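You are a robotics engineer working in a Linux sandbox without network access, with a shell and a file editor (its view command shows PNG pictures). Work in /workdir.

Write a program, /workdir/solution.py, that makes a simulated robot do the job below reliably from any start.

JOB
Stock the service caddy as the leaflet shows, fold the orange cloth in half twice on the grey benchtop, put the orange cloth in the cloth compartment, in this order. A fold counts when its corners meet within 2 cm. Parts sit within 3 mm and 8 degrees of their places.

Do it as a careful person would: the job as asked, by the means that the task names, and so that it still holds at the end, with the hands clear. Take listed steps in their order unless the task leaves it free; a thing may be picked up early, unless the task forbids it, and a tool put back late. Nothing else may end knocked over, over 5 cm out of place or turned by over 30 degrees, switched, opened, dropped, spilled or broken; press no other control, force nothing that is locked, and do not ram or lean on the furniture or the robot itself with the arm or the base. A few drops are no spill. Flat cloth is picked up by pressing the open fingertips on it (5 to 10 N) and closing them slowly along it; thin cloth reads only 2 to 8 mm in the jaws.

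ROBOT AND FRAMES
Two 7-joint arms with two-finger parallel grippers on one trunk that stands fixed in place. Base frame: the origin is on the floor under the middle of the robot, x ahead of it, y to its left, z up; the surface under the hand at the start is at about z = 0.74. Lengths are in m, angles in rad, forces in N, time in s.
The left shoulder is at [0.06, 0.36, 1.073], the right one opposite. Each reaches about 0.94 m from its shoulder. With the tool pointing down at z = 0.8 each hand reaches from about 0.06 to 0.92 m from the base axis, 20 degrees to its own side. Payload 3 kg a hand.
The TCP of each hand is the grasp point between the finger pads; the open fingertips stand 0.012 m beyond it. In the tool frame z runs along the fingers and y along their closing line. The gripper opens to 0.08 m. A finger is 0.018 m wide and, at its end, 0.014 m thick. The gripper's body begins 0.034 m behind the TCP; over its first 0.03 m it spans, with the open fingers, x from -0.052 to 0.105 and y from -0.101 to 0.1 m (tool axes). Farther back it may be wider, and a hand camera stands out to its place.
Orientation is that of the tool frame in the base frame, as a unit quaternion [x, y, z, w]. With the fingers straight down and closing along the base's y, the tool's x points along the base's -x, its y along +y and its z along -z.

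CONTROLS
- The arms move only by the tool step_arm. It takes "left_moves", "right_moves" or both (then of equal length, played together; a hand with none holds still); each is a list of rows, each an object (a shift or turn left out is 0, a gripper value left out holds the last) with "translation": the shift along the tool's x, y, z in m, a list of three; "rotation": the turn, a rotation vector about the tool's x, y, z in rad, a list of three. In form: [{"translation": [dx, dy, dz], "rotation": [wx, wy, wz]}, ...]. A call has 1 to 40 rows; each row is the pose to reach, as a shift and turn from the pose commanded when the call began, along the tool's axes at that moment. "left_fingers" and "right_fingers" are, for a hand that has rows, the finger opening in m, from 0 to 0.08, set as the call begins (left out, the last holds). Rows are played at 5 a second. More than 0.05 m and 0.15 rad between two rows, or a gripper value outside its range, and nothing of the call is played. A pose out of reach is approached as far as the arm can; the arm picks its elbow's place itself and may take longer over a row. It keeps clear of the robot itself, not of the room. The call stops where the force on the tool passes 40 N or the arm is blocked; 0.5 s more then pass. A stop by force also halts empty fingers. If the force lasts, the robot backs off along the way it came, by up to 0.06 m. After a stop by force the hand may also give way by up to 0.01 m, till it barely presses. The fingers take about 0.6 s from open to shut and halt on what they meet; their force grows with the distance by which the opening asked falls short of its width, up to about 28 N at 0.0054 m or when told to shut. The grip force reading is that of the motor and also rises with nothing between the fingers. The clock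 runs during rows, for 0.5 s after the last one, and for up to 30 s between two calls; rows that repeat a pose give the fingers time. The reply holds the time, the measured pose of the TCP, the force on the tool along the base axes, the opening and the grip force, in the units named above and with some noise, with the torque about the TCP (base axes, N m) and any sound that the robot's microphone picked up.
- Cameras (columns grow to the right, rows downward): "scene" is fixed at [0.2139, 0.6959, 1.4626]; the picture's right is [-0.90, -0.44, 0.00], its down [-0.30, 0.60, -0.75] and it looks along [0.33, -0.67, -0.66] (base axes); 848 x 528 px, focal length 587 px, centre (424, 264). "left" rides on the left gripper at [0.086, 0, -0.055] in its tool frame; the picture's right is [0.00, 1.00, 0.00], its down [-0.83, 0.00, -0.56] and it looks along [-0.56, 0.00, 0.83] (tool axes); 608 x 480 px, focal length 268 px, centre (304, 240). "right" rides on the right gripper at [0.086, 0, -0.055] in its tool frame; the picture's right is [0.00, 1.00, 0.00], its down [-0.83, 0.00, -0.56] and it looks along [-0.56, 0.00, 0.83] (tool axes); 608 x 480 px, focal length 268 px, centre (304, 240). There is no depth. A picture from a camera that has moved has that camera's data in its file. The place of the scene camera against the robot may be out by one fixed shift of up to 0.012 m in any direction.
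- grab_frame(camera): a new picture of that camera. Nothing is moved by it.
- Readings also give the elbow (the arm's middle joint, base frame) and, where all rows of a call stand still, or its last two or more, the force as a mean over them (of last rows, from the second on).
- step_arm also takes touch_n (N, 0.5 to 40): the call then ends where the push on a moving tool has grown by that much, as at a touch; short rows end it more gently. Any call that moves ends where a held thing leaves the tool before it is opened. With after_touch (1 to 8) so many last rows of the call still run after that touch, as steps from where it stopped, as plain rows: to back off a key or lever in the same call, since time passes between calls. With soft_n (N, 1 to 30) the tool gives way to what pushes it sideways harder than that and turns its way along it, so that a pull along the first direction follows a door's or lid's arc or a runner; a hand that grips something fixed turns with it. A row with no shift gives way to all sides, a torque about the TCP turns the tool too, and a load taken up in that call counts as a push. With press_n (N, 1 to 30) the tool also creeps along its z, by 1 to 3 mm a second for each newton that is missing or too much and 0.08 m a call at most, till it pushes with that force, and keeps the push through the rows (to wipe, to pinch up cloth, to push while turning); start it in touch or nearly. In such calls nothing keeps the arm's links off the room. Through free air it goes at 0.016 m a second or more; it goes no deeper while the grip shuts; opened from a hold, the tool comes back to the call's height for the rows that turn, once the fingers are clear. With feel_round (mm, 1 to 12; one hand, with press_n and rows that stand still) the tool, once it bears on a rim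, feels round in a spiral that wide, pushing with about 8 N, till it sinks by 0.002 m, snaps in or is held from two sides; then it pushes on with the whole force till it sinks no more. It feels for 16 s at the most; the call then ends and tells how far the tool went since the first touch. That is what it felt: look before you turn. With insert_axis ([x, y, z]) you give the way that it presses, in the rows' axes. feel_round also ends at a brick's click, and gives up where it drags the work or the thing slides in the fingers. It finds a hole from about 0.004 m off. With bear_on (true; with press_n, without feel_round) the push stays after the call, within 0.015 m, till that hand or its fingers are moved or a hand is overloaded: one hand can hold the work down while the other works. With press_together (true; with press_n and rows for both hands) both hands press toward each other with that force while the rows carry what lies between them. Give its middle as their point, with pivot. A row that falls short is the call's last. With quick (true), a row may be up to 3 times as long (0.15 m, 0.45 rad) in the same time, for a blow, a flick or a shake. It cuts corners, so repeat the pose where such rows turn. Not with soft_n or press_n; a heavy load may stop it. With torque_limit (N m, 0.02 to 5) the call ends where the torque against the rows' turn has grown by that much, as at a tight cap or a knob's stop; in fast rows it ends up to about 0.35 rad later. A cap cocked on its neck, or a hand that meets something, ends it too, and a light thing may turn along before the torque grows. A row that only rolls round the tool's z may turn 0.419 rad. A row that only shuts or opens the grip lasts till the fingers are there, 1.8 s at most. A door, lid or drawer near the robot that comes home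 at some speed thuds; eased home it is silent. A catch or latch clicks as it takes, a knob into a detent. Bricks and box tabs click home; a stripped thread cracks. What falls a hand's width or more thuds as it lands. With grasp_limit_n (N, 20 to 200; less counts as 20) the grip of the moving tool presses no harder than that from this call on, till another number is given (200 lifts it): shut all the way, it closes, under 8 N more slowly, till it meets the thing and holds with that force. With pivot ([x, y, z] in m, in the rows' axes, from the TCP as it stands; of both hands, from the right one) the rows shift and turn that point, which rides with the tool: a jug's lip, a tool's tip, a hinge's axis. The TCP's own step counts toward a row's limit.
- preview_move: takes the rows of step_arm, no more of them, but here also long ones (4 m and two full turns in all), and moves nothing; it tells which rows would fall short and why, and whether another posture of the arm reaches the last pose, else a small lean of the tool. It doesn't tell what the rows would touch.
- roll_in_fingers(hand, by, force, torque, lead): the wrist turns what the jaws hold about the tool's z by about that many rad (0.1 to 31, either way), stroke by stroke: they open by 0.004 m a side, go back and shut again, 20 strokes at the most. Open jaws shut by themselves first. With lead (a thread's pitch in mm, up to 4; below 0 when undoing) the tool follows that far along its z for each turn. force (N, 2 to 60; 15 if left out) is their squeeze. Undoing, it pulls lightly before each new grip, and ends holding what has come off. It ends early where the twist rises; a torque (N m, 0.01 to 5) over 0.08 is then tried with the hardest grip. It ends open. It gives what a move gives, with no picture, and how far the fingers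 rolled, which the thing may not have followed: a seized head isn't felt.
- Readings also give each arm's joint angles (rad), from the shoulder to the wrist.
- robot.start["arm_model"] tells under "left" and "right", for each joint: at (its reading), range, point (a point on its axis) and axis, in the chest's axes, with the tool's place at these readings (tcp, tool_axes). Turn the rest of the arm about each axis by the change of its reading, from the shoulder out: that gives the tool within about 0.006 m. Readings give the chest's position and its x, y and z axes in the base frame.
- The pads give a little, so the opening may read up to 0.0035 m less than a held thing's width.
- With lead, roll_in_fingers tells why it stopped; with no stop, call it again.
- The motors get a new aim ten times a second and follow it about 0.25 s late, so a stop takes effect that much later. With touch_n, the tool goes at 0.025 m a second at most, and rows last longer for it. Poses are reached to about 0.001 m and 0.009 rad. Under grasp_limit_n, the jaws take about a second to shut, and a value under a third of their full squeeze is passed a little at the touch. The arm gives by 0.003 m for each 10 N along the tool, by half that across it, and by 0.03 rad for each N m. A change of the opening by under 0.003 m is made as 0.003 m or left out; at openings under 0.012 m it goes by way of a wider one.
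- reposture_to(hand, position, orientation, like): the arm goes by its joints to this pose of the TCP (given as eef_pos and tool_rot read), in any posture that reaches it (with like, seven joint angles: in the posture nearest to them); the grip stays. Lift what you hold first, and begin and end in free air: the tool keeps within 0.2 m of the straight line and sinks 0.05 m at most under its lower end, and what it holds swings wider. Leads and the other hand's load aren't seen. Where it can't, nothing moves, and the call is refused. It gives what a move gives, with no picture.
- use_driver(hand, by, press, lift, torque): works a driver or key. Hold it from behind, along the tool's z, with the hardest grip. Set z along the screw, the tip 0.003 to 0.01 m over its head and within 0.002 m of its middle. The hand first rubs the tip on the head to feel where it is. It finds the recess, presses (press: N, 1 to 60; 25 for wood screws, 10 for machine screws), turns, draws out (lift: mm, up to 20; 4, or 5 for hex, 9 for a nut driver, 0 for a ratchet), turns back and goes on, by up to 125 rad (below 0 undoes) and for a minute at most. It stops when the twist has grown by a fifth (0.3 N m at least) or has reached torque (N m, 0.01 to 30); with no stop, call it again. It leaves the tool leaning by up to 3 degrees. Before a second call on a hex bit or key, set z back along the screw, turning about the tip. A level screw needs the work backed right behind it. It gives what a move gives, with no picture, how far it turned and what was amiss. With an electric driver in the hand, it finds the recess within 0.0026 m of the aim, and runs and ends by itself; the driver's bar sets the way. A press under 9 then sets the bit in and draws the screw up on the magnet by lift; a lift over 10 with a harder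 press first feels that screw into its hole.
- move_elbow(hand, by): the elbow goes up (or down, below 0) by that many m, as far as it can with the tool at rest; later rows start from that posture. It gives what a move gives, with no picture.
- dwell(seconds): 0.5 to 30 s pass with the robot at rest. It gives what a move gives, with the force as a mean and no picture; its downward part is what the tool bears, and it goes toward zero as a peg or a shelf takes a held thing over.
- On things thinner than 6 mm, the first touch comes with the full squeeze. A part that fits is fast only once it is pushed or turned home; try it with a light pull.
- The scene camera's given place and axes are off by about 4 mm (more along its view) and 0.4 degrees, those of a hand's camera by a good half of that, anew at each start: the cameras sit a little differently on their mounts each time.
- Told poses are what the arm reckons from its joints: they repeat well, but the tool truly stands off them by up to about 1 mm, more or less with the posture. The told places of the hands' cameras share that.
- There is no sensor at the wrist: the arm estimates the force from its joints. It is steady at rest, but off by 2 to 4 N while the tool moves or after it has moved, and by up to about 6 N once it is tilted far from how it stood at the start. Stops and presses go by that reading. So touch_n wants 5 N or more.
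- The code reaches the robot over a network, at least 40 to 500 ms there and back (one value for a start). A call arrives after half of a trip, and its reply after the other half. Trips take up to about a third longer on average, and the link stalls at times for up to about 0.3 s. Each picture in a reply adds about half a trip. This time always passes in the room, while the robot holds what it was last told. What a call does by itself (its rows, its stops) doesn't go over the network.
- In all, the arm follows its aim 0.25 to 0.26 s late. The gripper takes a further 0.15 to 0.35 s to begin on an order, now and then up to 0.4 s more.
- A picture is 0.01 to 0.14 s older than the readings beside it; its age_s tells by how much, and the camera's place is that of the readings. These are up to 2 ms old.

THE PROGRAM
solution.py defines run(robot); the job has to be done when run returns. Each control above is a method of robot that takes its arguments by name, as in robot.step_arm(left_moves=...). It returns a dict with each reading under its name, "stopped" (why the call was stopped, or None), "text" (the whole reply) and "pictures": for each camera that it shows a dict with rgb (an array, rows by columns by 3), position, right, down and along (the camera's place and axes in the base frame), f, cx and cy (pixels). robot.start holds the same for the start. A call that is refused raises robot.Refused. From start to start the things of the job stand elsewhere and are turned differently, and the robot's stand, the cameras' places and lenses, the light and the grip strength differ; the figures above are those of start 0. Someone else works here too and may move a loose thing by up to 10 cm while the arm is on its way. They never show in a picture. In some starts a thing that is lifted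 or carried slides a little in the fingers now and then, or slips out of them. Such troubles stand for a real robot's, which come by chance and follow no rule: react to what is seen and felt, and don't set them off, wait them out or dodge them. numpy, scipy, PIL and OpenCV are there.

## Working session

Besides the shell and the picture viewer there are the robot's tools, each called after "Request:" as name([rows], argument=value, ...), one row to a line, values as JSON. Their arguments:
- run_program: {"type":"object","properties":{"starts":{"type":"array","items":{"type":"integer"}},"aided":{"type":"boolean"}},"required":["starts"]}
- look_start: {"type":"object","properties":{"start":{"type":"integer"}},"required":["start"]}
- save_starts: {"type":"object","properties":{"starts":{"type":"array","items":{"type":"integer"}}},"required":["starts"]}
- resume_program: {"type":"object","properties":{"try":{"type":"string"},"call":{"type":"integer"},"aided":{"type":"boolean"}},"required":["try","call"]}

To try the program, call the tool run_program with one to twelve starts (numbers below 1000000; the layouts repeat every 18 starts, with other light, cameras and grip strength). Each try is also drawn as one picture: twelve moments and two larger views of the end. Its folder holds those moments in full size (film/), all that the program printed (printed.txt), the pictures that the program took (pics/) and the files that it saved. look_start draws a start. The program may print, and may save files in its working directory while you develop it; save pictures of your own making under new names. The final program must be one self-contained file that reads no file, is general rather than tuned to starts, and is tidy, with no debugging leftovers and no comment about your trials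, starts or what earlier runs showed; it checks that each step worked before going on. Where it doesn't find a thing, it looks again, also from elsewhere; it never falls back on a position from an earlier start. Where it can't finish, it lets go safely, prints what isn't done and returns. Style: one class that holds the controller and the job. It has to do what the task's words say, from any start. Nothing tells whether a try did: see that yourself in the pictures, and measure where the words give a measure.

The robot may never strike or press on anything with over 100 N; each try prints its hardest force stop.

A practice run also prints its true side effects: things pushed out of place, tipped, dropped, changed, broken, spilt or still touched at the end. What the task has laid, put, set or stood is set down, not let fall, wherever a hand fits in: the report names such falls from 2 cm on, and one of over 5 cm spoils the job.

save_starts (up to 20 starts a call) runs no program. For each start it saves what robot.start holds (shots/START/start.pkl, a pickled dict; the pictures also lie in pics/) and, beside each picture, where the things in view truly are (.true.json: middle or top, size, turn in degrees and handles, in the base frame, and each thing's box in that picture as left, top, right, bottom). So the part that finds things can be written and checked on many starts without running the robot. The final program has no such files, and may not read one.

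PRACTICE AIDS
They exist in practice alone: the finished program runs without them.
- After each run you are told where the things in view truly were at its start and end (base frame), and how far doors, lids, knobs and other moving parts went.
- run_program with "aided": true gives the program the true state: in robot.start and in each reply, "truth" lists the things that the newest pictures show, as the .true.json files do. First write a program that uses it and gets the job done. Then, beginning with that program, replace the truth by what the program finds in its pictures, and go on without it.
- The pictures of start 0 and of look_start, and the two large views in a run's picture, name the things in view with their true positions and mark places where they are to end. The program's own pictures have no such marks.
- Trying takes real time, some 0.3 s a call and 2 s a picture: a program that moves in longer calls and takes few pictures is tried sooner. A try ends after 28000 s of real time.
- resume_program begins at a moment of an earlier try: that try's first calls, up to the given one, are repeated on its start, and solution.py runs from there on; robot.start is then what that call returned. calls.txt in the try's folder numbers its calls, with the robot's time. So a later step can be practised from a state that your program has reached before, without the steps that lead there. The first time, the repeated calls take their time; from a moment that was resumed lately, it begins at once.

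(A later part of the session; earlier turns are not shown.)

```bash
cd /workdir; ls; wc -l src/*.py; cat dev/build.sh; cat src/a_head.py src/b_geom.py
```

```text
dev
pics
runs
shots
solution.py
src
start0
   75 src/a_head.py
  154 src/b_geom.py
  221 src/c_see.py
  248 src/d_ctrl.py
  297 src/e_parts.py
   12 src/z_run.py
 1007 total
#!/bin/bash
cat /workdir/src/*.py > /workdir/dev/job.py
"""Stock the service caddy, fold the orange cloth twice and lay it into the cloth compartment.

A tool pose is (x, y, z, yaw, pitch, roll) in the base frame. With all angles 0 the fingers
point down and close along y, and the hand camera is on the robot's side. A positive pitch
leans the fingertips away from the camera. The place of a thing is a 4 x 4 matrix.
"""
import itertools
import math
from types import SimpleNamespace as Bag

import cv2
import numpy as np
from scipy.optimize import least_squares
from scipy.spatial.transform import Rotation

HANDS = ("left", "right")
OTHER = {"left": "right", "right": "left"}
SIDE = {"left": 1.0, "right": -1.0}
SHOULDER = {"left": np.array([0.06, 0.36, 1.073]), "right": np.array([0.06, -0.36, 1.073])}
UP = np.array([0.0, 0.0, 1.0])
FINGERTIP = 0.012

BENCH_HEIGHT = 0.74
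BENCH_SIZE = (0.58, 0.835)
LEAFLET_WIDTH, LEAFLET_DEPTH = 0.42, 0.193
LEAFLET_FOOT, LEAFLET_TOP = (0.0, 0.003), (0.153, 0.265)  # (depth, height) of the sheet's edges
CADDY_SIZE = (0.316, 0.2, 0.024)
CADDY_FLOOR, SOCKET_RIM, SOCKET_WALL = 0.004, 0.0205, 0.0036
COMPARTMENT_MIDDLE, COMPARTMENT_SIZE = (-0.059, 0.0), 0.19

LABEL_FREE = 0.55  # the share of a part's picture that its label leaves to its colour at the least
# Hue (degrees), its tolerance and the least saturation, with the benchtop taken as grey.
COLOURS = {
    "red": (2, 9, 0.40), "brown": (20, 8, 0.28), "orange": (34, 13, 0.33), "yellow": (46.5, 6, 0.45),
    "green": (138, 30, 0.22), "blue": (220, 18, 0.35), "purple": (265, 18, 0.26),
}


def solid(colour, size, bottom, top, bevel=0.0007):
    """An upright prism with blunt edges: a cylinder for one size (diameter), a box for two."""
    def ring(inset):
        if len(size) == 1:
            turn = np.linspace(0, 2 * math.pi, 24, endpoint=False)
            return np.c_[np.cos(turn), np.sin(turn)] * (size[0] / 2 - inset)
        return np.array([[1, 1], [-1, 1], [-1, -1], [1, -1]]) * (np.array(size) / 2 - inset - bevel / 2)

    levels = ((bevel, bottom), (0, bottom + bevel), (0, top - bevel), (bevel, top))
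    points = np.vstack([np.c_[ring(inset), np.full(len(ring(0)), z)] for inset, z in levels])
    return Bag(colour=colour, round=len(size) == 1, size=np.resize(size, 2), ring=ring(0),
               bottom=bottom, top=top, points=points)


def part(name, socket, hold, *solids):
    """A part, its socket's place in the caddy and the height at which it is held."""
    widest = max(solids, key=lambda s: s.size[1])
    key = next(s for s in solids if s.colour != "white")
    return Bag(name=name, socket=socket, hold=hold, solids=solids, key=key, round=widest.round,
               size=widest.size, height=solids[-1].top, points=np.vstack([s.points for s in solids]))


# The leaflet's steps, in their order.
PARTS = (
    part("white cleaner bottle", (0.128, 0.0702), 0.050,
         solid("white", [0.028], 0, 0.060), solid("red", [0.016], 0.060, 0.072)),
    part("black battery pack", (0.128, 0.0234), 0.048,
         solid("black", [0.016, 0.030], 0, 0.056), solid("white", [0.007, 0.010], 0.056, 0.059)),
    part("green screw tube", (0.128, -0.0234), 0.046, solid("green", [0.0218], 0, 0.058)),
    part("brown oil bottle", (0.128, -0.0702), 0.043,
         solid("brown", [0.025], 0, 0.050), solid("white", [0.012], 0.050, 0.060)),
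    part("yellow grease pot", (0.066, 0.0702), 0.036, solid("yellow", [0.0306], 0, 0.040)),
    part("purple fuse box", (0.066, 0.0234), 0.037, solid("purple", [0.018, 0.024], 0, 0.040)),
    part("blue servo tester", (0.066, -0.0234), 0.041,
         solid("blue", [0.017, 0.032], 0, 0.046), solid("black", [0.010], 0.046, 0.054)),
    part("red horn box", (0.066, -0.0702), 0.037, solid("red", [0.024, 0.028], 0, 0.042)),
)


# ---------------------------------------------------------------- geometry

def unit(v):
    return v / (np.linalg.norm(v, axis=-1, keepdims=True) + 1e-12)


def wrap(angle, around=0.0, period=2 * math.pi):
    return (angle - around + period / 2) % period - period / 2 + around


def heading(v):
    return math.atan2(v[1], v[0])


def place(origin, turn=(0, 0, 0)):
    """The matrix of a place, from its origin and a rotation vector or a yaw."""
    matrix = np.eye(4)
    matrix[:3, :3] = Rotation.from_rotvec(UP * turn if np.isscalar(turn) else turn).as_matrix()
    matrix[:3, 3] = origin
    return matrix


def carry(matrix, points):
    return np.asarray(points) @ matrix[:3, :3].T + matrix[:3, 3]


def tool_place(pose):
    matrix = place(pose[:3])
    matrix[:3, :3] = Rotation.from_euler("ZYX", [pose[3], -pose[4], pose[5]]).as_matrix() * [-1, 1, -1]
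    return matrix


def tool_pose(hand, matrix):
    """The pose of a tool place, with the yaw taken within the wrist's range."""
    yaw, pitch, roll = Rotation.from_matrix(matrix[:3, :3] * [-1, 1, -1]).as_euler("ZYX")
    middle = heading(matrix[:3, 3] - SHOULDER[hand]) - SIDE[hand] * math.pi / 4
    return np.r_[matrix[:3, 3], wrap(yaw, middle), -pitch, roll]


def pose_at(point, yaw=0.0, pitch=0.0, roll=0.0):
    return np.r_[point, yaw, pitch, roll]


def shifted(pose, by):
    return pose + np.r_[by, 0, 0, 0]


def backed(pose, distance):
    return shifted(pose, -distance * tool_place(pose)[:3, 2])


def viewing(point, distance, yaw=0.0, pitch=-0.3):
    """The tool pose whose camera has the point in the clear part of its picture."""
    axes = tool_place(pose_at((0, 0, 0), yaw, pitch))[:3, :3]
    camera = np.asarray(point) - distance * axes @ [-0.37, 0, 0.93]
    return pose_at(camera - axes @ [0.086, 0, -0.055], yaw, pitch)


def steps_between(a, b, step, turn=0.13):
    return max(1, math.ceil(max(np.linalg.norm(b[:3] - a[:3]) / step, np.linalg.norm(b[3:] - a[3:]) / turn)))


def lattice(*axes):
    return np.stack(np.meshgrid(*axes, indexing="ij"), -1).reshape(-1, len(axes))


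def block(low, high, pitch):
    return lattice(*[np.linspace(a, b, math.ceil((b - a) / pitch) + 1) for a, b in zip(low, high)])


def along_ring(ring, pitch, shortest=0.0):
    """Points along the sides of a closed polygon that are long enough, and its direction at each."""
    points, directions = [], []
    for a, b in zip(ring, np.roll(ring, -1, 0)):
        length = np.linalg.norm(b - a)
        count = max(int(length > shortest), round(length / pitch))
        share = (np.arange(count) + 1) / (count + 1)
        points.append(a + share[:, None] * (b - a))
        directions.append(np.tile(unit(b - a), (count, 1)))
    return np.vstack(points), np.vstack(directions)


def rectangle(size, z=0.0):
    return np.c_[np.array([[1, 1], [-1, 1], [-1, -1], [1, -1]]) * np.array(size[:2]) / 2, np.full(4, z)]


def solid_distance(shape, matrix, points):
    local = (points - matrix[:3, 3]) @ matrix[:3, :3]
    if shape.round:
        across = np.linalg.norm(local[:, :2], axis=1, keepdims=True) - shape.size[0] / 2
    else:
        across = np.abs(local[:, :2]) - shape.size / 2
    gaps = np.c_[across, np.maximum(local[:, 2] - shape.top, shape.bottom - local[:, 2])]
    return np.linalg.norm(np.maximum(gaps, 0), axis=1) + np.minimum(gaps.max(1), 0)


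def leaflet_distance(matrix, points):
    """Distance from the leaflet with its stand, whose origin is the middle of its foot."""
    x, y, z = ((points - matrix[:3, 3]) @ matrix[:3, :3]).T
    slope = unit(np.subtract(LEAFLET_TOP, LEAFLET_FOOT))
    front = np.maximum(z * slope[0] - x * slope[1], -x)
    gaps = np.c_[np.maximum.reduce([front, z - LEAFLET_TOP[1], x - LEAFLET_DEPTH]), np.abs(y) - LEAFLET_WIDTH / 2]
    return np.linalg.norm(np.maximum(gaps, 0), axis=1) + np.minimum(gaps.max(1), 0)


# ---------------------------------------------------------------- the arm's shape

HAND_BODY = np.vstack([
    block((-0.013, -0.096, -0.034), (0.013, 0.096, -0.034), 0.012),
    block((-0.023, -0.102, -0.066), (0.023, 0.102, -0.066), 0.024),
    block((-0.023, -0.102, -0.115), (0.023, 0.102, -0.115), 0.046),
    block((-0.052, -0.017, -0.083), (-0.028, 0.017, -0.043), 0.024),
    block((0.072, -0.016, -0.083), (0.108, 0.016, -0.044), 0.024),
])
PAD = block((-0.009, 0, -0.005), (0.009, 0.0145, FINGERTIP), 0.009)
KNUCKLE = np.vstack([block((-0.010, 0.010, -0.012), (0.010, 0.020, -0.012), 0.01),
                     block((-0.011, 0.010, -0.034), (0.011, 0.027, -0.021), 0.013)])


def fingers(opening, shape):
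    one = shape + [0, opening / 2, 0]
    return one, one * [1, -1, 1]


def arm_shape(hand, pose):
    """Whether the arm reaches the pose with its elbow up, and balls that cover its wrist."""
    matrix = tool_place(pose)
    axis = matrix[:3, 2]
    flange = pose[:3] - 0.207 * axis
    outward = unit((flange - SHOULDER[hand]) * [1, 1, 0])
    hinge = np.cross(outward, UP)
    for _ in range(4):
        offset = unit(np.cross(hinge, axis))
        wrist = flange - 0.088 * offset
        span = wrist - SHOULDER[hand]
        length = np.linalg.norm(span)
        outward = unit(span * [1, 1, 0])
        corner = math.acos(np.clip((0.3928**2 + length**2 - 0.3266**2) / (2 * 0.3928 * length), -1, 1))
        slope = math.asin(span[2] / length) - corner - 0.212
        forearm = outward * math.cos(slope) + UP * math.sin(slope)
        bend = np.cross(axis, forearm)
        hinge = unit(bend + 0.3 * max(0.0, 1 - np.linalg.norm(bend) / 0.5) * np.cross(outward, UP))
        hinge *= math.copysign(1, hinge @ np.cross(outward, UP) + 0.3)
    flex = math.atan2(bend @ hinge, axis @ forearm)
    twist = wrap(math.atan2(hinge @ matrix[:3, 0], -hinge @ matrix[:3, 1]), pose[3] - heading(outward))
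    twist *= SIDE[hand]
    sideways = abs(axis @ np.cross(outward, UP))
    reached = 0.215 < length < 0.695 and -3.4 < twist < 1.85 and (flex > 0.25 or flex > -0.4 and sideways < 0.08)
    inner = wrist + SIDE[hand] * 0.075 * hinge
    balls = [(pose[:3] - 0.14 * axis, 0.055), (flange, 0.06), (flange - 0.05 * axis, 0.055), (wrist, 0.065),
             (inner, 0.06), (inner - 0.1 * forearm, 0.06), (wrist - 0.22 * forearm, 0.075)]
    return reached, np.array([np.r_[centre, radius] for centre, radius in balls])
```

```bash
cd /workdir; cat src/c_see.py src/d_ctrl.py
```

```text
# ---------------------------------------------------------------- pictures

def project(camera, focal, points):
    local = (points - camera[:3, 3]) @ camera[:3, :3]
    return local[..., :2] / np.maximum(local[..., 2:], 0.01) * focal[0] + focal[1:]


def pixels(view, points):
    return project(view.camera, view.focal, np.asarray(points))


def ground(view, spots, z):
    """Where the lines of sight through these pixels meet the level z."""
    flat = (np.asarray(spots, float) - view.focal[1:]) / view.focal[0]
    rays = np.concatenate([flat, np.ones_like(flat[..., :1])], -1) @ view.camera[:3, :3].T
    return view.camera[:3, 3] + rays * (z - view.camera[2, 3]) / np.minimum(rays[..., 2:], -1e-3)


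def sample(image, spots):
    """Image values at the given pixels; NaN outside the picture."""
    flat = np.ascontiguousarray(spots, np.float32).reshape(-1, 2)
    grid = np.resize(flat, (len(flat) // 1024 + 1, 1024, 2))
    values = cv2.remap(image, grid, None, cv2.INTER_LINEAR, borderValue=(np.nan,) * 4)
    return values.reshape(-1, *image.shape[2:])[:len(flat)].reshape(spots.shape[:-1] + image.shape[2:])


def mean_seen(values, least=0.4):
    """The mean over the last axis without NaN; NaN where too few values are left."""
    seen = np.isfinite(values)
    mean = np.where(seen, values, 0).sum(-1) / np.maximum(seen.sum(-1), 1)
    return np.where(seen.sum(-1) > least * values.shape[-1], mean, np.nan)


def cover(view, points, margin=2):
    """A mask of the pixels that the convex hull of the points takes up."""
    mask = np.zeros(view.rgb.shape[:2], np.uint8)
    hull = cv2.convexHull(np.clip(pixels(view, points), -5000, 5000).round().astype(np.int32))
    cv2.fillConvexPoly(mask, hull, 1)
    cv2.polylines(mask, [hull], True, 1, 2 * margin + 1)
    return mask > 0


def without(view, bodies):
    """The view with the pixels blanked that these convex bodies hide."""
    rgb = view.rgb.copy()
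    for points in bodies:
        rgb[cover(view, points)] = np.nan
    return Bag(**{**vars(view), "rgb": rgb, "maps": {}})


def ramp(values, low, high):
    return np.clip((values - low) / (high - low), 0, 1)


def likeness(view, colour):
    """For each pixel, from 0 to 1, how well it has the named colour."""
    if colour not in view.maps:
        hue, saturation, value = cv2.split(cv2.cvtColor(np.nan_to_num(view.rgb), cv2.COLOR_RGB2HSV))
        if colour == "black":
            fit = ramp(value, 0.66, 0.5) * ramp(saturation * value, 0.14, 0.08)
        elif colour == "white":
            fit = ramp(value, 0.75, 1.1) * ramp(saturation, 0.3, 0.15)
        else:
            middle, tolerance, least = COLOURS[colour]
            fit = ramp(np.abs(wrap(hue, middle, 360) - middle), 1.25 * tolerance, 0.75 * tolerance)
            fit *= ramp(saturation, 0.75 * least, 1.25 * least) * ramp(value, 0.08, 0.16)
        view.maps[colour] = np.where(np.isnan(view.rgb[..., 0]), np.nan, fit).astype(np.float32)
    return view.maps[colour]


def silhouette(view, matrix, shape, pitch):
    """Points on the outline of a convex solid in a view, and the outline's direction there."""
    spots = pixels(view, carry(matrix, shape.points)).astype(np.float32)
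    ring = shape.points[cv2.convexHull(spots, returnPoints=False)[:, 0]]
    return along_ring(ring, pitch, 0.0012)


def depth_inside(view, matrix, shape, points):
    """How many pixels inside a solid's outline the points of the same thing appear."""
    hull = cv2.convexHull(pixels(view, carry(matrix, shape.points)).astype(np.float32))
    return np.array([cv2.pointPolygonTest(hull, tuple(p), True) for p in pixels(view, carry(matrix, points)).tolist()])


def part_outline(thing, view, matrix):
    points, directions = silhouette(view, matrix, thing.solids[0], 0.002)
    if len(thing.solids) > 1:
        clear = depth_inside(view, matrix, thing.solids[1], points) < -1.5
        cap_points, cap_directions = silhouette(view, matrix, thing.solids[1], 0.002)
        points, directions = np.vstack([points[clear], cap_points]), np.vstack([directions[clear], cap_directions])
    return points, directions


def part_probes(thing, view, matrix):
    """Points that show the part's main colour, points around it that do not, and its cap."""
    points, directions = silhouette(view, matrix, thing.key, 0.004)
    middle = thing.key.points.mean(0)
    sight = carry(np.linalg.inv(matrix), view.camera[:3, 3]) - middle
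    outward = unit(np.cross(directions, sight))
    outward *= np.sign(((points - middle) * outward).sum(1, keepdims=True))
    inside = np.vstack([points - 0.002 * outward, (points[::2] + middle) / 2])
    cap = np.zeros((0, 3))
    if thing.solids[-1] is not thing.key:
        inside = inside[depth_inside(view, matrix, thing.solids[-1], inside) < -0.5]
        cap = UP[None] * thing.height
    return inside, points + 0.003 * outward, cap


def part_scores(thing, view, matrix, shifts):
    """How well a view shows the part at the given place, moved by each of the shifts."""
    def seen(points, colour):
        return mean_seen(sample(likeness(view, colour), pixels(view, carry(matrix, points) + shifts[:, None])))

    inside, outside, cap = part_probes(thing, view, matrix)
    shown = seen(inside, thing.key.colour)
    score = 0.5 * shown + 0.5 * np.minimum(1, shown / LABEL_FREE) - 1.2 * seen(outside, thing.key.colour)
    if len(cap):
        score *= 0.8 + 0.2 * np.nan_to_num(seen(cap, thing.solids[-1].colour), nan=0.5)
    return score


def socket_outline(*_):
    rims = [along_ring(np.c_[s.ring + p.socket, np.full(len(s.ring), SOCKET_RIM)], 0.004)
            for p in PARTS for s in [solid("white", p.size[:2 - p.round] + 2 * SOCKET_WALL, 0, 0, 0)]]
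    return np.vstack([r[0] for r in rims]), np.vstack([r[1] for r in rims])


def leaflet_outline(*_):
    (x0, z0), (x1, z1), y = LEAFLET_FOOT, LEAFLET_TOP, LEAFLET_WIDTH / 2
    return along_ring(np.array([[x0, y, z0], [x0, -y, z0], [x1, -y, z1], [x1, y, z1]]), 0.008)


def bench_outline(*_):
    """The free edges of the benchtop: the near one and the left one."""
    points, directions = along_ring(rectangle(BENCH_SIZE), 0.01)
    free = (directions[:, 0] < -0.5) | (directions[:, 1] < -0.5)
    return points[free], directions[free]


def fit_edges(views, arrange, outline, spread, reaches, bright_inside=False):
    """Fit an outline to the edges in the views.

    arrange(state, view) gives the camera's place and the thing's place for a state, which
    is 0 at first and expected within spread. Returns the state and the share of the
    outline in sight that lies on an edge.
    """
    spread = np.asarray(spread, float)
    state, share = np.zeros(len(spread)), 0.0
    for reach in reaches:
        found, in_sight = [], 0
        for view in views:
            camera, matrix = arrange(state, view)
            points, directions = outline(view, matrix)
            spots = project(camera, view.focal, carry(matrix, points))
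            course = unit(project(camera, view.focal, carry(matrix, points + 1e-4 * directions)) - spots)
            normals = course[:, ::-1] * [-1, 1]
            offsets = np.arange(-reach - 0.75, reach + 0.8, 0.25)
            profile = np.sqrt(sample(view.rgb, spots[:, None] + normals[:, None] * offsets[:, None]))
            change = profile[:, :-6] - profile[:, 6:]
            strength = change.sum(2) / math.sqrt(3) if bright_inside else np.linalg.norm(change, axis=2)
            offsets = offsets[3:-3]
            clear = np.isfinite(strength).all(1)
            strength = np.nan_to_num(strength)
            peaks = (strength[:, 1:-1] >= strength[:, :-2]) & (strength[:, 1:-1] >= strength[:, 2:])
            merit = peaks * strength[:, 1:-1] * np.exp(-0.5 * (offsets[1:-1] / reach) ** 2)
            good = clear & (merit.max(1) > 0.035)
            edges = spots + normals * offsets[1:-1][merit.argmax(1), None]
            found.append((view, points[good], edges[good], normals[good]))
            in_sight += clear.sum()
        if in_sight < 12:
            return state, 0.0

        def misses(scaled):
            gaps = []
            for view, points, edges, normals in found:
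                camera, matrix = arrange(scaled * spread, view)
                gaps.append(((project(camera, view.focal, carry(matrix, points)) - edges) * normals).sum(1))
            return np.concatenate(gaps)

        def cost(scaled):
            gaps = misses(scaled)
            return np.r_[np.sign(gaps) * reach / 3 * np.sqrt(np.log1p((3 * gaps / reach) ** 2)), scaled]

        scaled = least_squares(cost, state / spread, max_nfev=12).x
        state, share = scaled * spread, (np.abs(misses(scaled)) < 1.0).sum() / in_sight
    return state, share


def refine(views, matrix, outline, spread, reaches, bright_inside=False, axes=None):
    """The place near the given one that fits best, and the share of its outline that is met.

    spread holds the expected shift and turn along and about the given axes (else the base's).
    """
    spread = np.asarray(spread, float)
    free = spread > 0
    pivot = place(matrix[:3, 3]) if axes is None else axes

    def moved(state):
        full = np.zeros(6)
        full[free] = state
        return pivot @ place(full[:3], full[3:]) @ np.linalg.inv(pivot) @ matrix

    state, share = fit_edges(views, lambda s, view: (view.camera, moved(s)), outline, spread[free], reaches,
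                             bright_inside)
    return moved(state), share


def sweep(views, feature, inside, outside, origins, yaws):
    """Among level places, the one where the feature is highest inside as against outside."""
    best, best_place = -np.inf, None
    images = [feature(view).astype(np.float32) for view in views]
    for yaw in yaws:
        turn = place((0, 0, 0), yaw)
        contrast = np.hstack([sample(image, pixels(view, carry(turn, inside) + origins[:, None]))
                              - sample(image, pixels(view, carry(turn, outside) + origins[:, None]))
                              for view, image in zip(views, images)])
        scores = np.nan_to_num(mean_seen(np.clip(contrast, -1, 1), 0.25), nan=-1)
        if scores.max() > best:
            best, best_place = scores.max(), place(origins[scores.argmax()], yaw)
    return best_place, best


class CaddyJob:
    """The controller of the two arms and the job that it does."""

    def __init__(self, robot):
        self.robot = robot
        self.reading = robot.start
        self.mount = {hand: np.eye(4) for hand in HANDS}
        self.grey = {}
        self.table = BENCH_HEIGHT
        self.bench = self.caddy = self.leaflet = None
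        self.places = {}
        self.stocked = set()
        self.held = {hand: None for hand in HANDS}
        self.heap = np.zeros((0, 3))

    # ------------------------------------------------------------ moving

    def tool(self, hand):
        turn = Rotation.from_quat(self.reading[hand + "_tool_rot"]).as_rotvec()
        return place(self.reading[hand + "_eef_pos"], turn)

    def pose(self, hand):
        return tool_pose(hand, self.tool(hand))

    def opening(self, hand):
        return self.reading[hand + "_grip_width"]

    def rows(self, hand, poses):
        back = np.linalg.inv(self.tool(hand))
        steps = [back @ tool_place(pose) for pose in poses]
        return [{"translation": m[:3, 3].tolist(), "rotation": Rotation.from_matrix(m[:3, :3]).as_rotvec().tolist()}
                for m in steps]

    def move(self, ways, step=0.04, grips=None, **options):
        """Take each hand through its list of poses, together. False if something stopped them."""
        tracks = {hand: [self.pose(hand)] for hand in ways}
        for goals in zip(*ways.values()):
            count = max(steps_between(tracks[hand][-1], goal, step) for hand, goal in zip(ways, goals))
            for hand, goal in zip(ways, goals):
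                tracks[hand] += list(np.linspace(tracks[hand][-1], goal, count + 1)[1:])
        options.update({hand + "_fingers": float(width) for hand, width in (grips or {}).items()})
        tracks = {hand: track[1:] for hand, track in tracks.items()}
        while any(tracks.values()):
            count = 20 if any(abs(t[:40][-1][3] - t[0][3]) > 2.6 for t in tracks.values()) else 40
            moves = {hand + "_moves": self.rows(hand, track[:count]) for hand, track in tracks.items()}
            self.reading = self.robot.step_arm(**moves, **options)
            if self.reading["stopped"]:
                return False
            tracks = {hand: track[count:] for hand, track in tracks.items()}
            if any(t and np.linalg.norm((t[0] - self.pose(hand))[:3]) > 0.048 for hand, t in tracks.items()):
                return False
        return True

    def grip(self, widths, rows=5, **options):
        options.update({hand + "_fingers": float(width) for hand, width in widths.items()})
        self.reading = self.robot.step_arm(**{hand + "_moves": [{}] * rows for hand in widths}, **options)

    def near(self, hand, pose, tolerance=0.004):
        gap = self.pose(hand) - pose
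        return np.linalg.norm(gap[:3]) < tolerance and np.linalg.norm(wrap(gap[3:])) < 10 * tolerance

    def room(self, points, skip=None):
        """How far each point is from the leaflet, the wall and the parts."""
        gaps = [leaflet_distance(self.leaflet, points), BENCH_SIZE[0] / 2 - carry(np.linalg.inv(self.bench), points)[:, 0]]
        for thing in PARTS:
            if thing.name in self.places and thing is not skip:
                gaps += [solid_distance(shape, self.places[thing.name], points) for shape in thing.solids]
        return np.min(gaps, axis=0)

    def clearance(self, hand, poses, opening, skip=None):
        """The least gap between the arm and the room over these poses; -1 if one is out of reach."""
        tips = np.vstack(fingers(opening, np.vstack([PAD, KNUCKLE])))
        if self.held[hand] is not None:
            tips = np.vstack([tips, carry(self.held[hand].matrix, self.held[hand].thing.points[::3])])
        points, radii, lowest = [], [], np.inf
        for pose in poses:
            reached, balls = arm_shape(hand, pose)
            if not reached:
                return -1.0
            matrix = tool_place(pose)
            body = carry(matrix, HAND_BODY)
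            points += [carry(matrix, tips), body, balls[:, :3]]
            radii += [np.zeros(len(tips) + len(body)), balls[:, 3]]
            lowest = min(lowest, body[:, 2].min(), (balls[:, 2] - balls[:, 3]).min())
        return min((self.room(np.vstack(points), skip) - np.concatenate(radii)).min(), lowest - self.table)

    def travel(self, hand, goal, opening=None):
        """Go to a pose in free air, round the leaflet and over everything else."""
        start, held = self.pose(hand), self.held[hand]
        width = max(self.opening(hand), opening or 0)
        cruise = self.table + 0.1 + (held.thing.hold if held else 0)

        def raised(pose, z):
            return shifted(pose, UP * max(0.0, z - pose[2]))

        def drawn_back(pose, x):
            return shifted(pose, [min(0.0, x - pose[0]), 0, 0])

        routes = []
        for z in (cruise, cruise + 0.06):
            a, b = raised(start, z), raised(goal, z)
            routes += [[a, b], [a, np.r_[a[:3], b[3:]], b], [a, np.r_[b[:3], a[3:]], b]]
            for x in self.leaflet[0, 3] - np.array([0.0, 0.06, 0.12]):
                routes.append([a, np.r_[drawn_back(a, x)[:3], a[3:]], drawn_back(b, x), b])
        routes.append([raised(start, self.table + 0.35), raised(goal, self.table + 0.35)])
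        wanted = min(0.015, *[self.clearance(hand, [pose], width) - 0.001 for pose in (start, goal)])
        best, best_route = -np.inf, None
        for route in routes:
            corners = [start] + route + [goal]
            poses = np.vstack([np.linspace(a, b, steps_between(a, b, 0.02, 0.2) + 1)[1:]
                               for a, b in zip(corners, corners[1:])])
            gap = self.clearance(hand, poses, width)
            if gap > best:
                best, best_route = gap, route
            if gap >= max(wanted, 0):
                break
        grips = None if opening is None else {hand: opening}
        self.move({hand: best_route + [goal]}, grips=grips)
        if not self.near(hand, goal) and not self.reading["stopped"]:
            self.move({hand: [goal, goal]})
        return self.near(hand, goal, 0.008)

    def parking(self, hand):
        return pose_at((0.40, SIDE[hand] * 0.40 + self.bench[1, 3], self.table + 0.26))

    def park(self, hand):
        if not self.near(hand, self.parking(hand), 0.03):
            self.travel(hand, self.parking(hand))

    # ------------------------------------------------------------ looking

    def look(self, hand):
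        """A picture from a hand, with the benchtop's colour as 1 and the hand itself blanked."""
        shot = self.robot.grab_frame(camera=hand)["pictures"][hand]
        told = place(shot["position"])
        told[:3, :3] = Rotation.from_matrix(np.c_[shot["right"], shot["down"], shot["along"]]).as_matrix()
        view = Bag(hand=hand, told=told, camera=told @ self.mount[hand], maps={},
                   focal=np.array([shot["f"], shot["cx"] - 0.5, shot["cy"] - 0.5]),
                   rgb=cv2.GaussianBlur(shot["rgb"].astype(np.float32), (0, 0), 0.6))
        own = [points for shape in (PAD, np.vstack([PAD[PAD[:, 2] < 0], KNUCKLE]))
               for points in fingers(self.opening(hand), shape)]
        view = without(view, [carry(self.tool(hand), points) for points in own])
        view.rgb[425:] = np.nan
        if self.bench is None:
            spots = block((0.42, -0.24, self.table), (0.55, 0.16, self.table), 0.01)
        else:
            spots = carry(self.bench, block((-0.27, -0.16, 0), (0.27, 0.4, 0), 0.01))
            spots = spots[leaflet_distance(self.leaflet, spots) > 0.02]
        tones = sample(view.rgb, pixels(view, spots))
        tones = tones[np.isfinite(tones[:, 0])]
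        tones = tones[np.ptp(tones, axis=1) < 0.3 * tones.max(1, initial=0)]
        if hand in self.grey:
            relative = tones / self.grey[hand]
            tones = tones[(np.ptp(relative, axis=1) < 0.12 * relative.max(1, initial=0)) & (relative[:, 1] > 0.5)]
        if len(tones) > 40:
            self.grey[hand] = np.median(tones, axis=0)
        view.rgb /= self.grey.get(hand, np.nanmedian(view.rgb[::8, ::8], axis=(0, 1)))
        return view

    def find_caddy(self, view):
        points, directions = socket_outline()
        rims, holes = [(points + inset * np.cross(UP, directions))[::3] for inset in (0.0018, 0.009)]

        def light_on_dark(v):
            light = np.nan_to_num(v.rgb.mean(2), nan=1.0)
            floor = cv2.morphologyEx(light, cv2.MORPH_OPEN, np.ones((9, 9)))
            return cv2.GaussianBlur((light - floor) * ramp(floor, 0.8, 0.55), (0, 0), 1.0) + 0 * v.rgb[..., 0]

        origins = lattice(np.arange(0.35, 0.72, 0.003), np.arange(-0.62, -0.2, 0.003), [self.table])
        rough, _ = sweep([view], light_on_dark, rims, holes, origins, [0.0])
        origins = rough[:3, 3] + block((-0.06, -0.06, 0), (0.06, 0.06, 0), 0.002)
        rough, _ = sweep([view], light_on_dark, rims, holes, origins, np.arange(-0.2, 0.21, 0.04))
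        return refine([view], rough, socket_outline, (0.005, 0.005, 0, 0, 0, 0.03), (3, 2), True)

    def find_leaflet(self, views):
        points, directions = leaflet_outline()
        normal = unit(np.array([-LEAFLET_TOP[1], 0, LEAFLET_TOP[0]]))
        inward = np.cross(normal, directions)[::2]

        def warmth(v):
            return cv2.GaussianBlur(4 * np.log((v.rgb[..., 0] + 0.1) / (v.rgb[..., 2] + 0.1)) + v.rgb[..., 1], (0, 0), 1.5)

        origins = lattice(np.arange(0.48, 0.9, 0.006), np.arange(-0.32, 0.15, 0.006), [self.table])
        rough, _ = sweep(views, warmth, points[::2] + 0.007 * inward, points[::2] - 0.007 * inward, origins,
                         np.arange(-0.12, 0.13, 0.03))
        return refine(views, rough, leaflet_outline, (0.01, 0.01, 0, 0, 0, 0.03), (9, 6, 3, 2), True)

    def find_bench(self, views):
        points, directions = bench_outline()
        inward = np.cross(UP, directions)
        expected = carry(self.caddy, [0.0875, 0.278, 0])

        def coolness(v):
            return 4 * np.log((v.rgb[..., 2] + 0.1) / (v.rgb[..., 0] + 0.1)) + v.rgb[..., 1]

        origins = expected + block((-0.1, -0.1, 0), (0.1, 0.1, 0), 0.004)
        rough, _ = sweep(views, coolness, points + 0.004 * inward, points - 0.004 * inward, origins,
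                         [heading(self.caddy[:2, 0])])
        return refine(views, rough, bench_outline, (0.005, 0.005, 0, 0, 0, 0.01), (4, 2), True)

    def calibrate(self, hand, views, with_caddy):
        """Find how the camera sits on its mount, and with it the caddy, from views of the sockets."""
        mount, caddy = self.mount[hand], self.caddy

        def arrange(state, view):
            return (view.told @ mount @ place(state[:3], state[3:6]),
                    place(state[6:9]) @ caddy @ place((0, 0, 0), state[9]))

        spread = np.r_[0.002, 0.002, 0.003, [0.002] * 3, np.array([0.005, 0.005, 0.001, 0.02]) * (with_caddy or 1e-3)]
        state, share = fit_edges(views, arrange, socket_outline, spread, (8, 5, 3, 2, 1.5), True)
        if share > 0.6:
            self.mount[hand] = mount @ place(state[:3], state[3:6])
            self.caddy = arrange(state, views[0])[1]
            self.table = self.bench[2, 3] = self.leaflet[2, 3] = self.caddy[2, 3]
        return share > 0.6

    def survey(self):
        """Find the caddy, the leaflet and the bench, and calibrate both hand cameras."""
        self.move({hand: [np.r_[self.pose(hand)[:2], 1.1, self.pose(hand)[3:]]] for hand in HANDS})
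        for aside in (0, -0.07, 0.06):
            views = []
            for x, pitch in ((0.44, -0.3), (0.58, -0.15)):
                self.move({hand: [pose_at((x, SIDE[hand] * 0.26 - 0.08 + aside, 1.1), 0, pitch)] for hand in HANDS})
                views += [self.look(hand) for hand in HANDS]
            self.caddy, caddy_share = self.find_caddy(views[-1])
            leaflet, leaflet_share = self.find_leaflet(views)
            bench, bench_share = self.find_bench(views)
            if caddy_share > 0.5 and min(leaflet_share, bench_share) > 0.4:
                break
        else:
            raise RuntimeError("the caddy, the leaflet or the bench cannot be made out")
        self.leaflet, self.bench = leaflet, bench
        self.park("left")
        sockets = carry(self.caddy, [0.097, 0, SOCKET_RIM])
        for hand, stands in (("right", ((0.2, 0, -0.35), (0.2, 0, 0.25), (0.19, 1.57, 0.1), (0.19, 2.3, -0.3))),
                             ("left", ((0.3, -1.1, 0.5), (0.24, -1.1, 0.5)))):
            views = []
            for distance, yaw, pitch in stands:
                poses = [viewing(sockets, distance + more, yaw, pitch) for more in np.arange(0, 0.3, 0.02)]
                pose = next((p for p in poses if self.clearance(hand, [p], 0.08) > 0.02), None)
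                if pose is not None and self.travel(hand, pose):
                    views.append(self.look(hand))
            if not self.calibrate(hand, views, hand == "right") and hand == "right":
                raise RuntimeError("the sockets cannot be measured")
            if hand == "right":
                self.park(hand)
```

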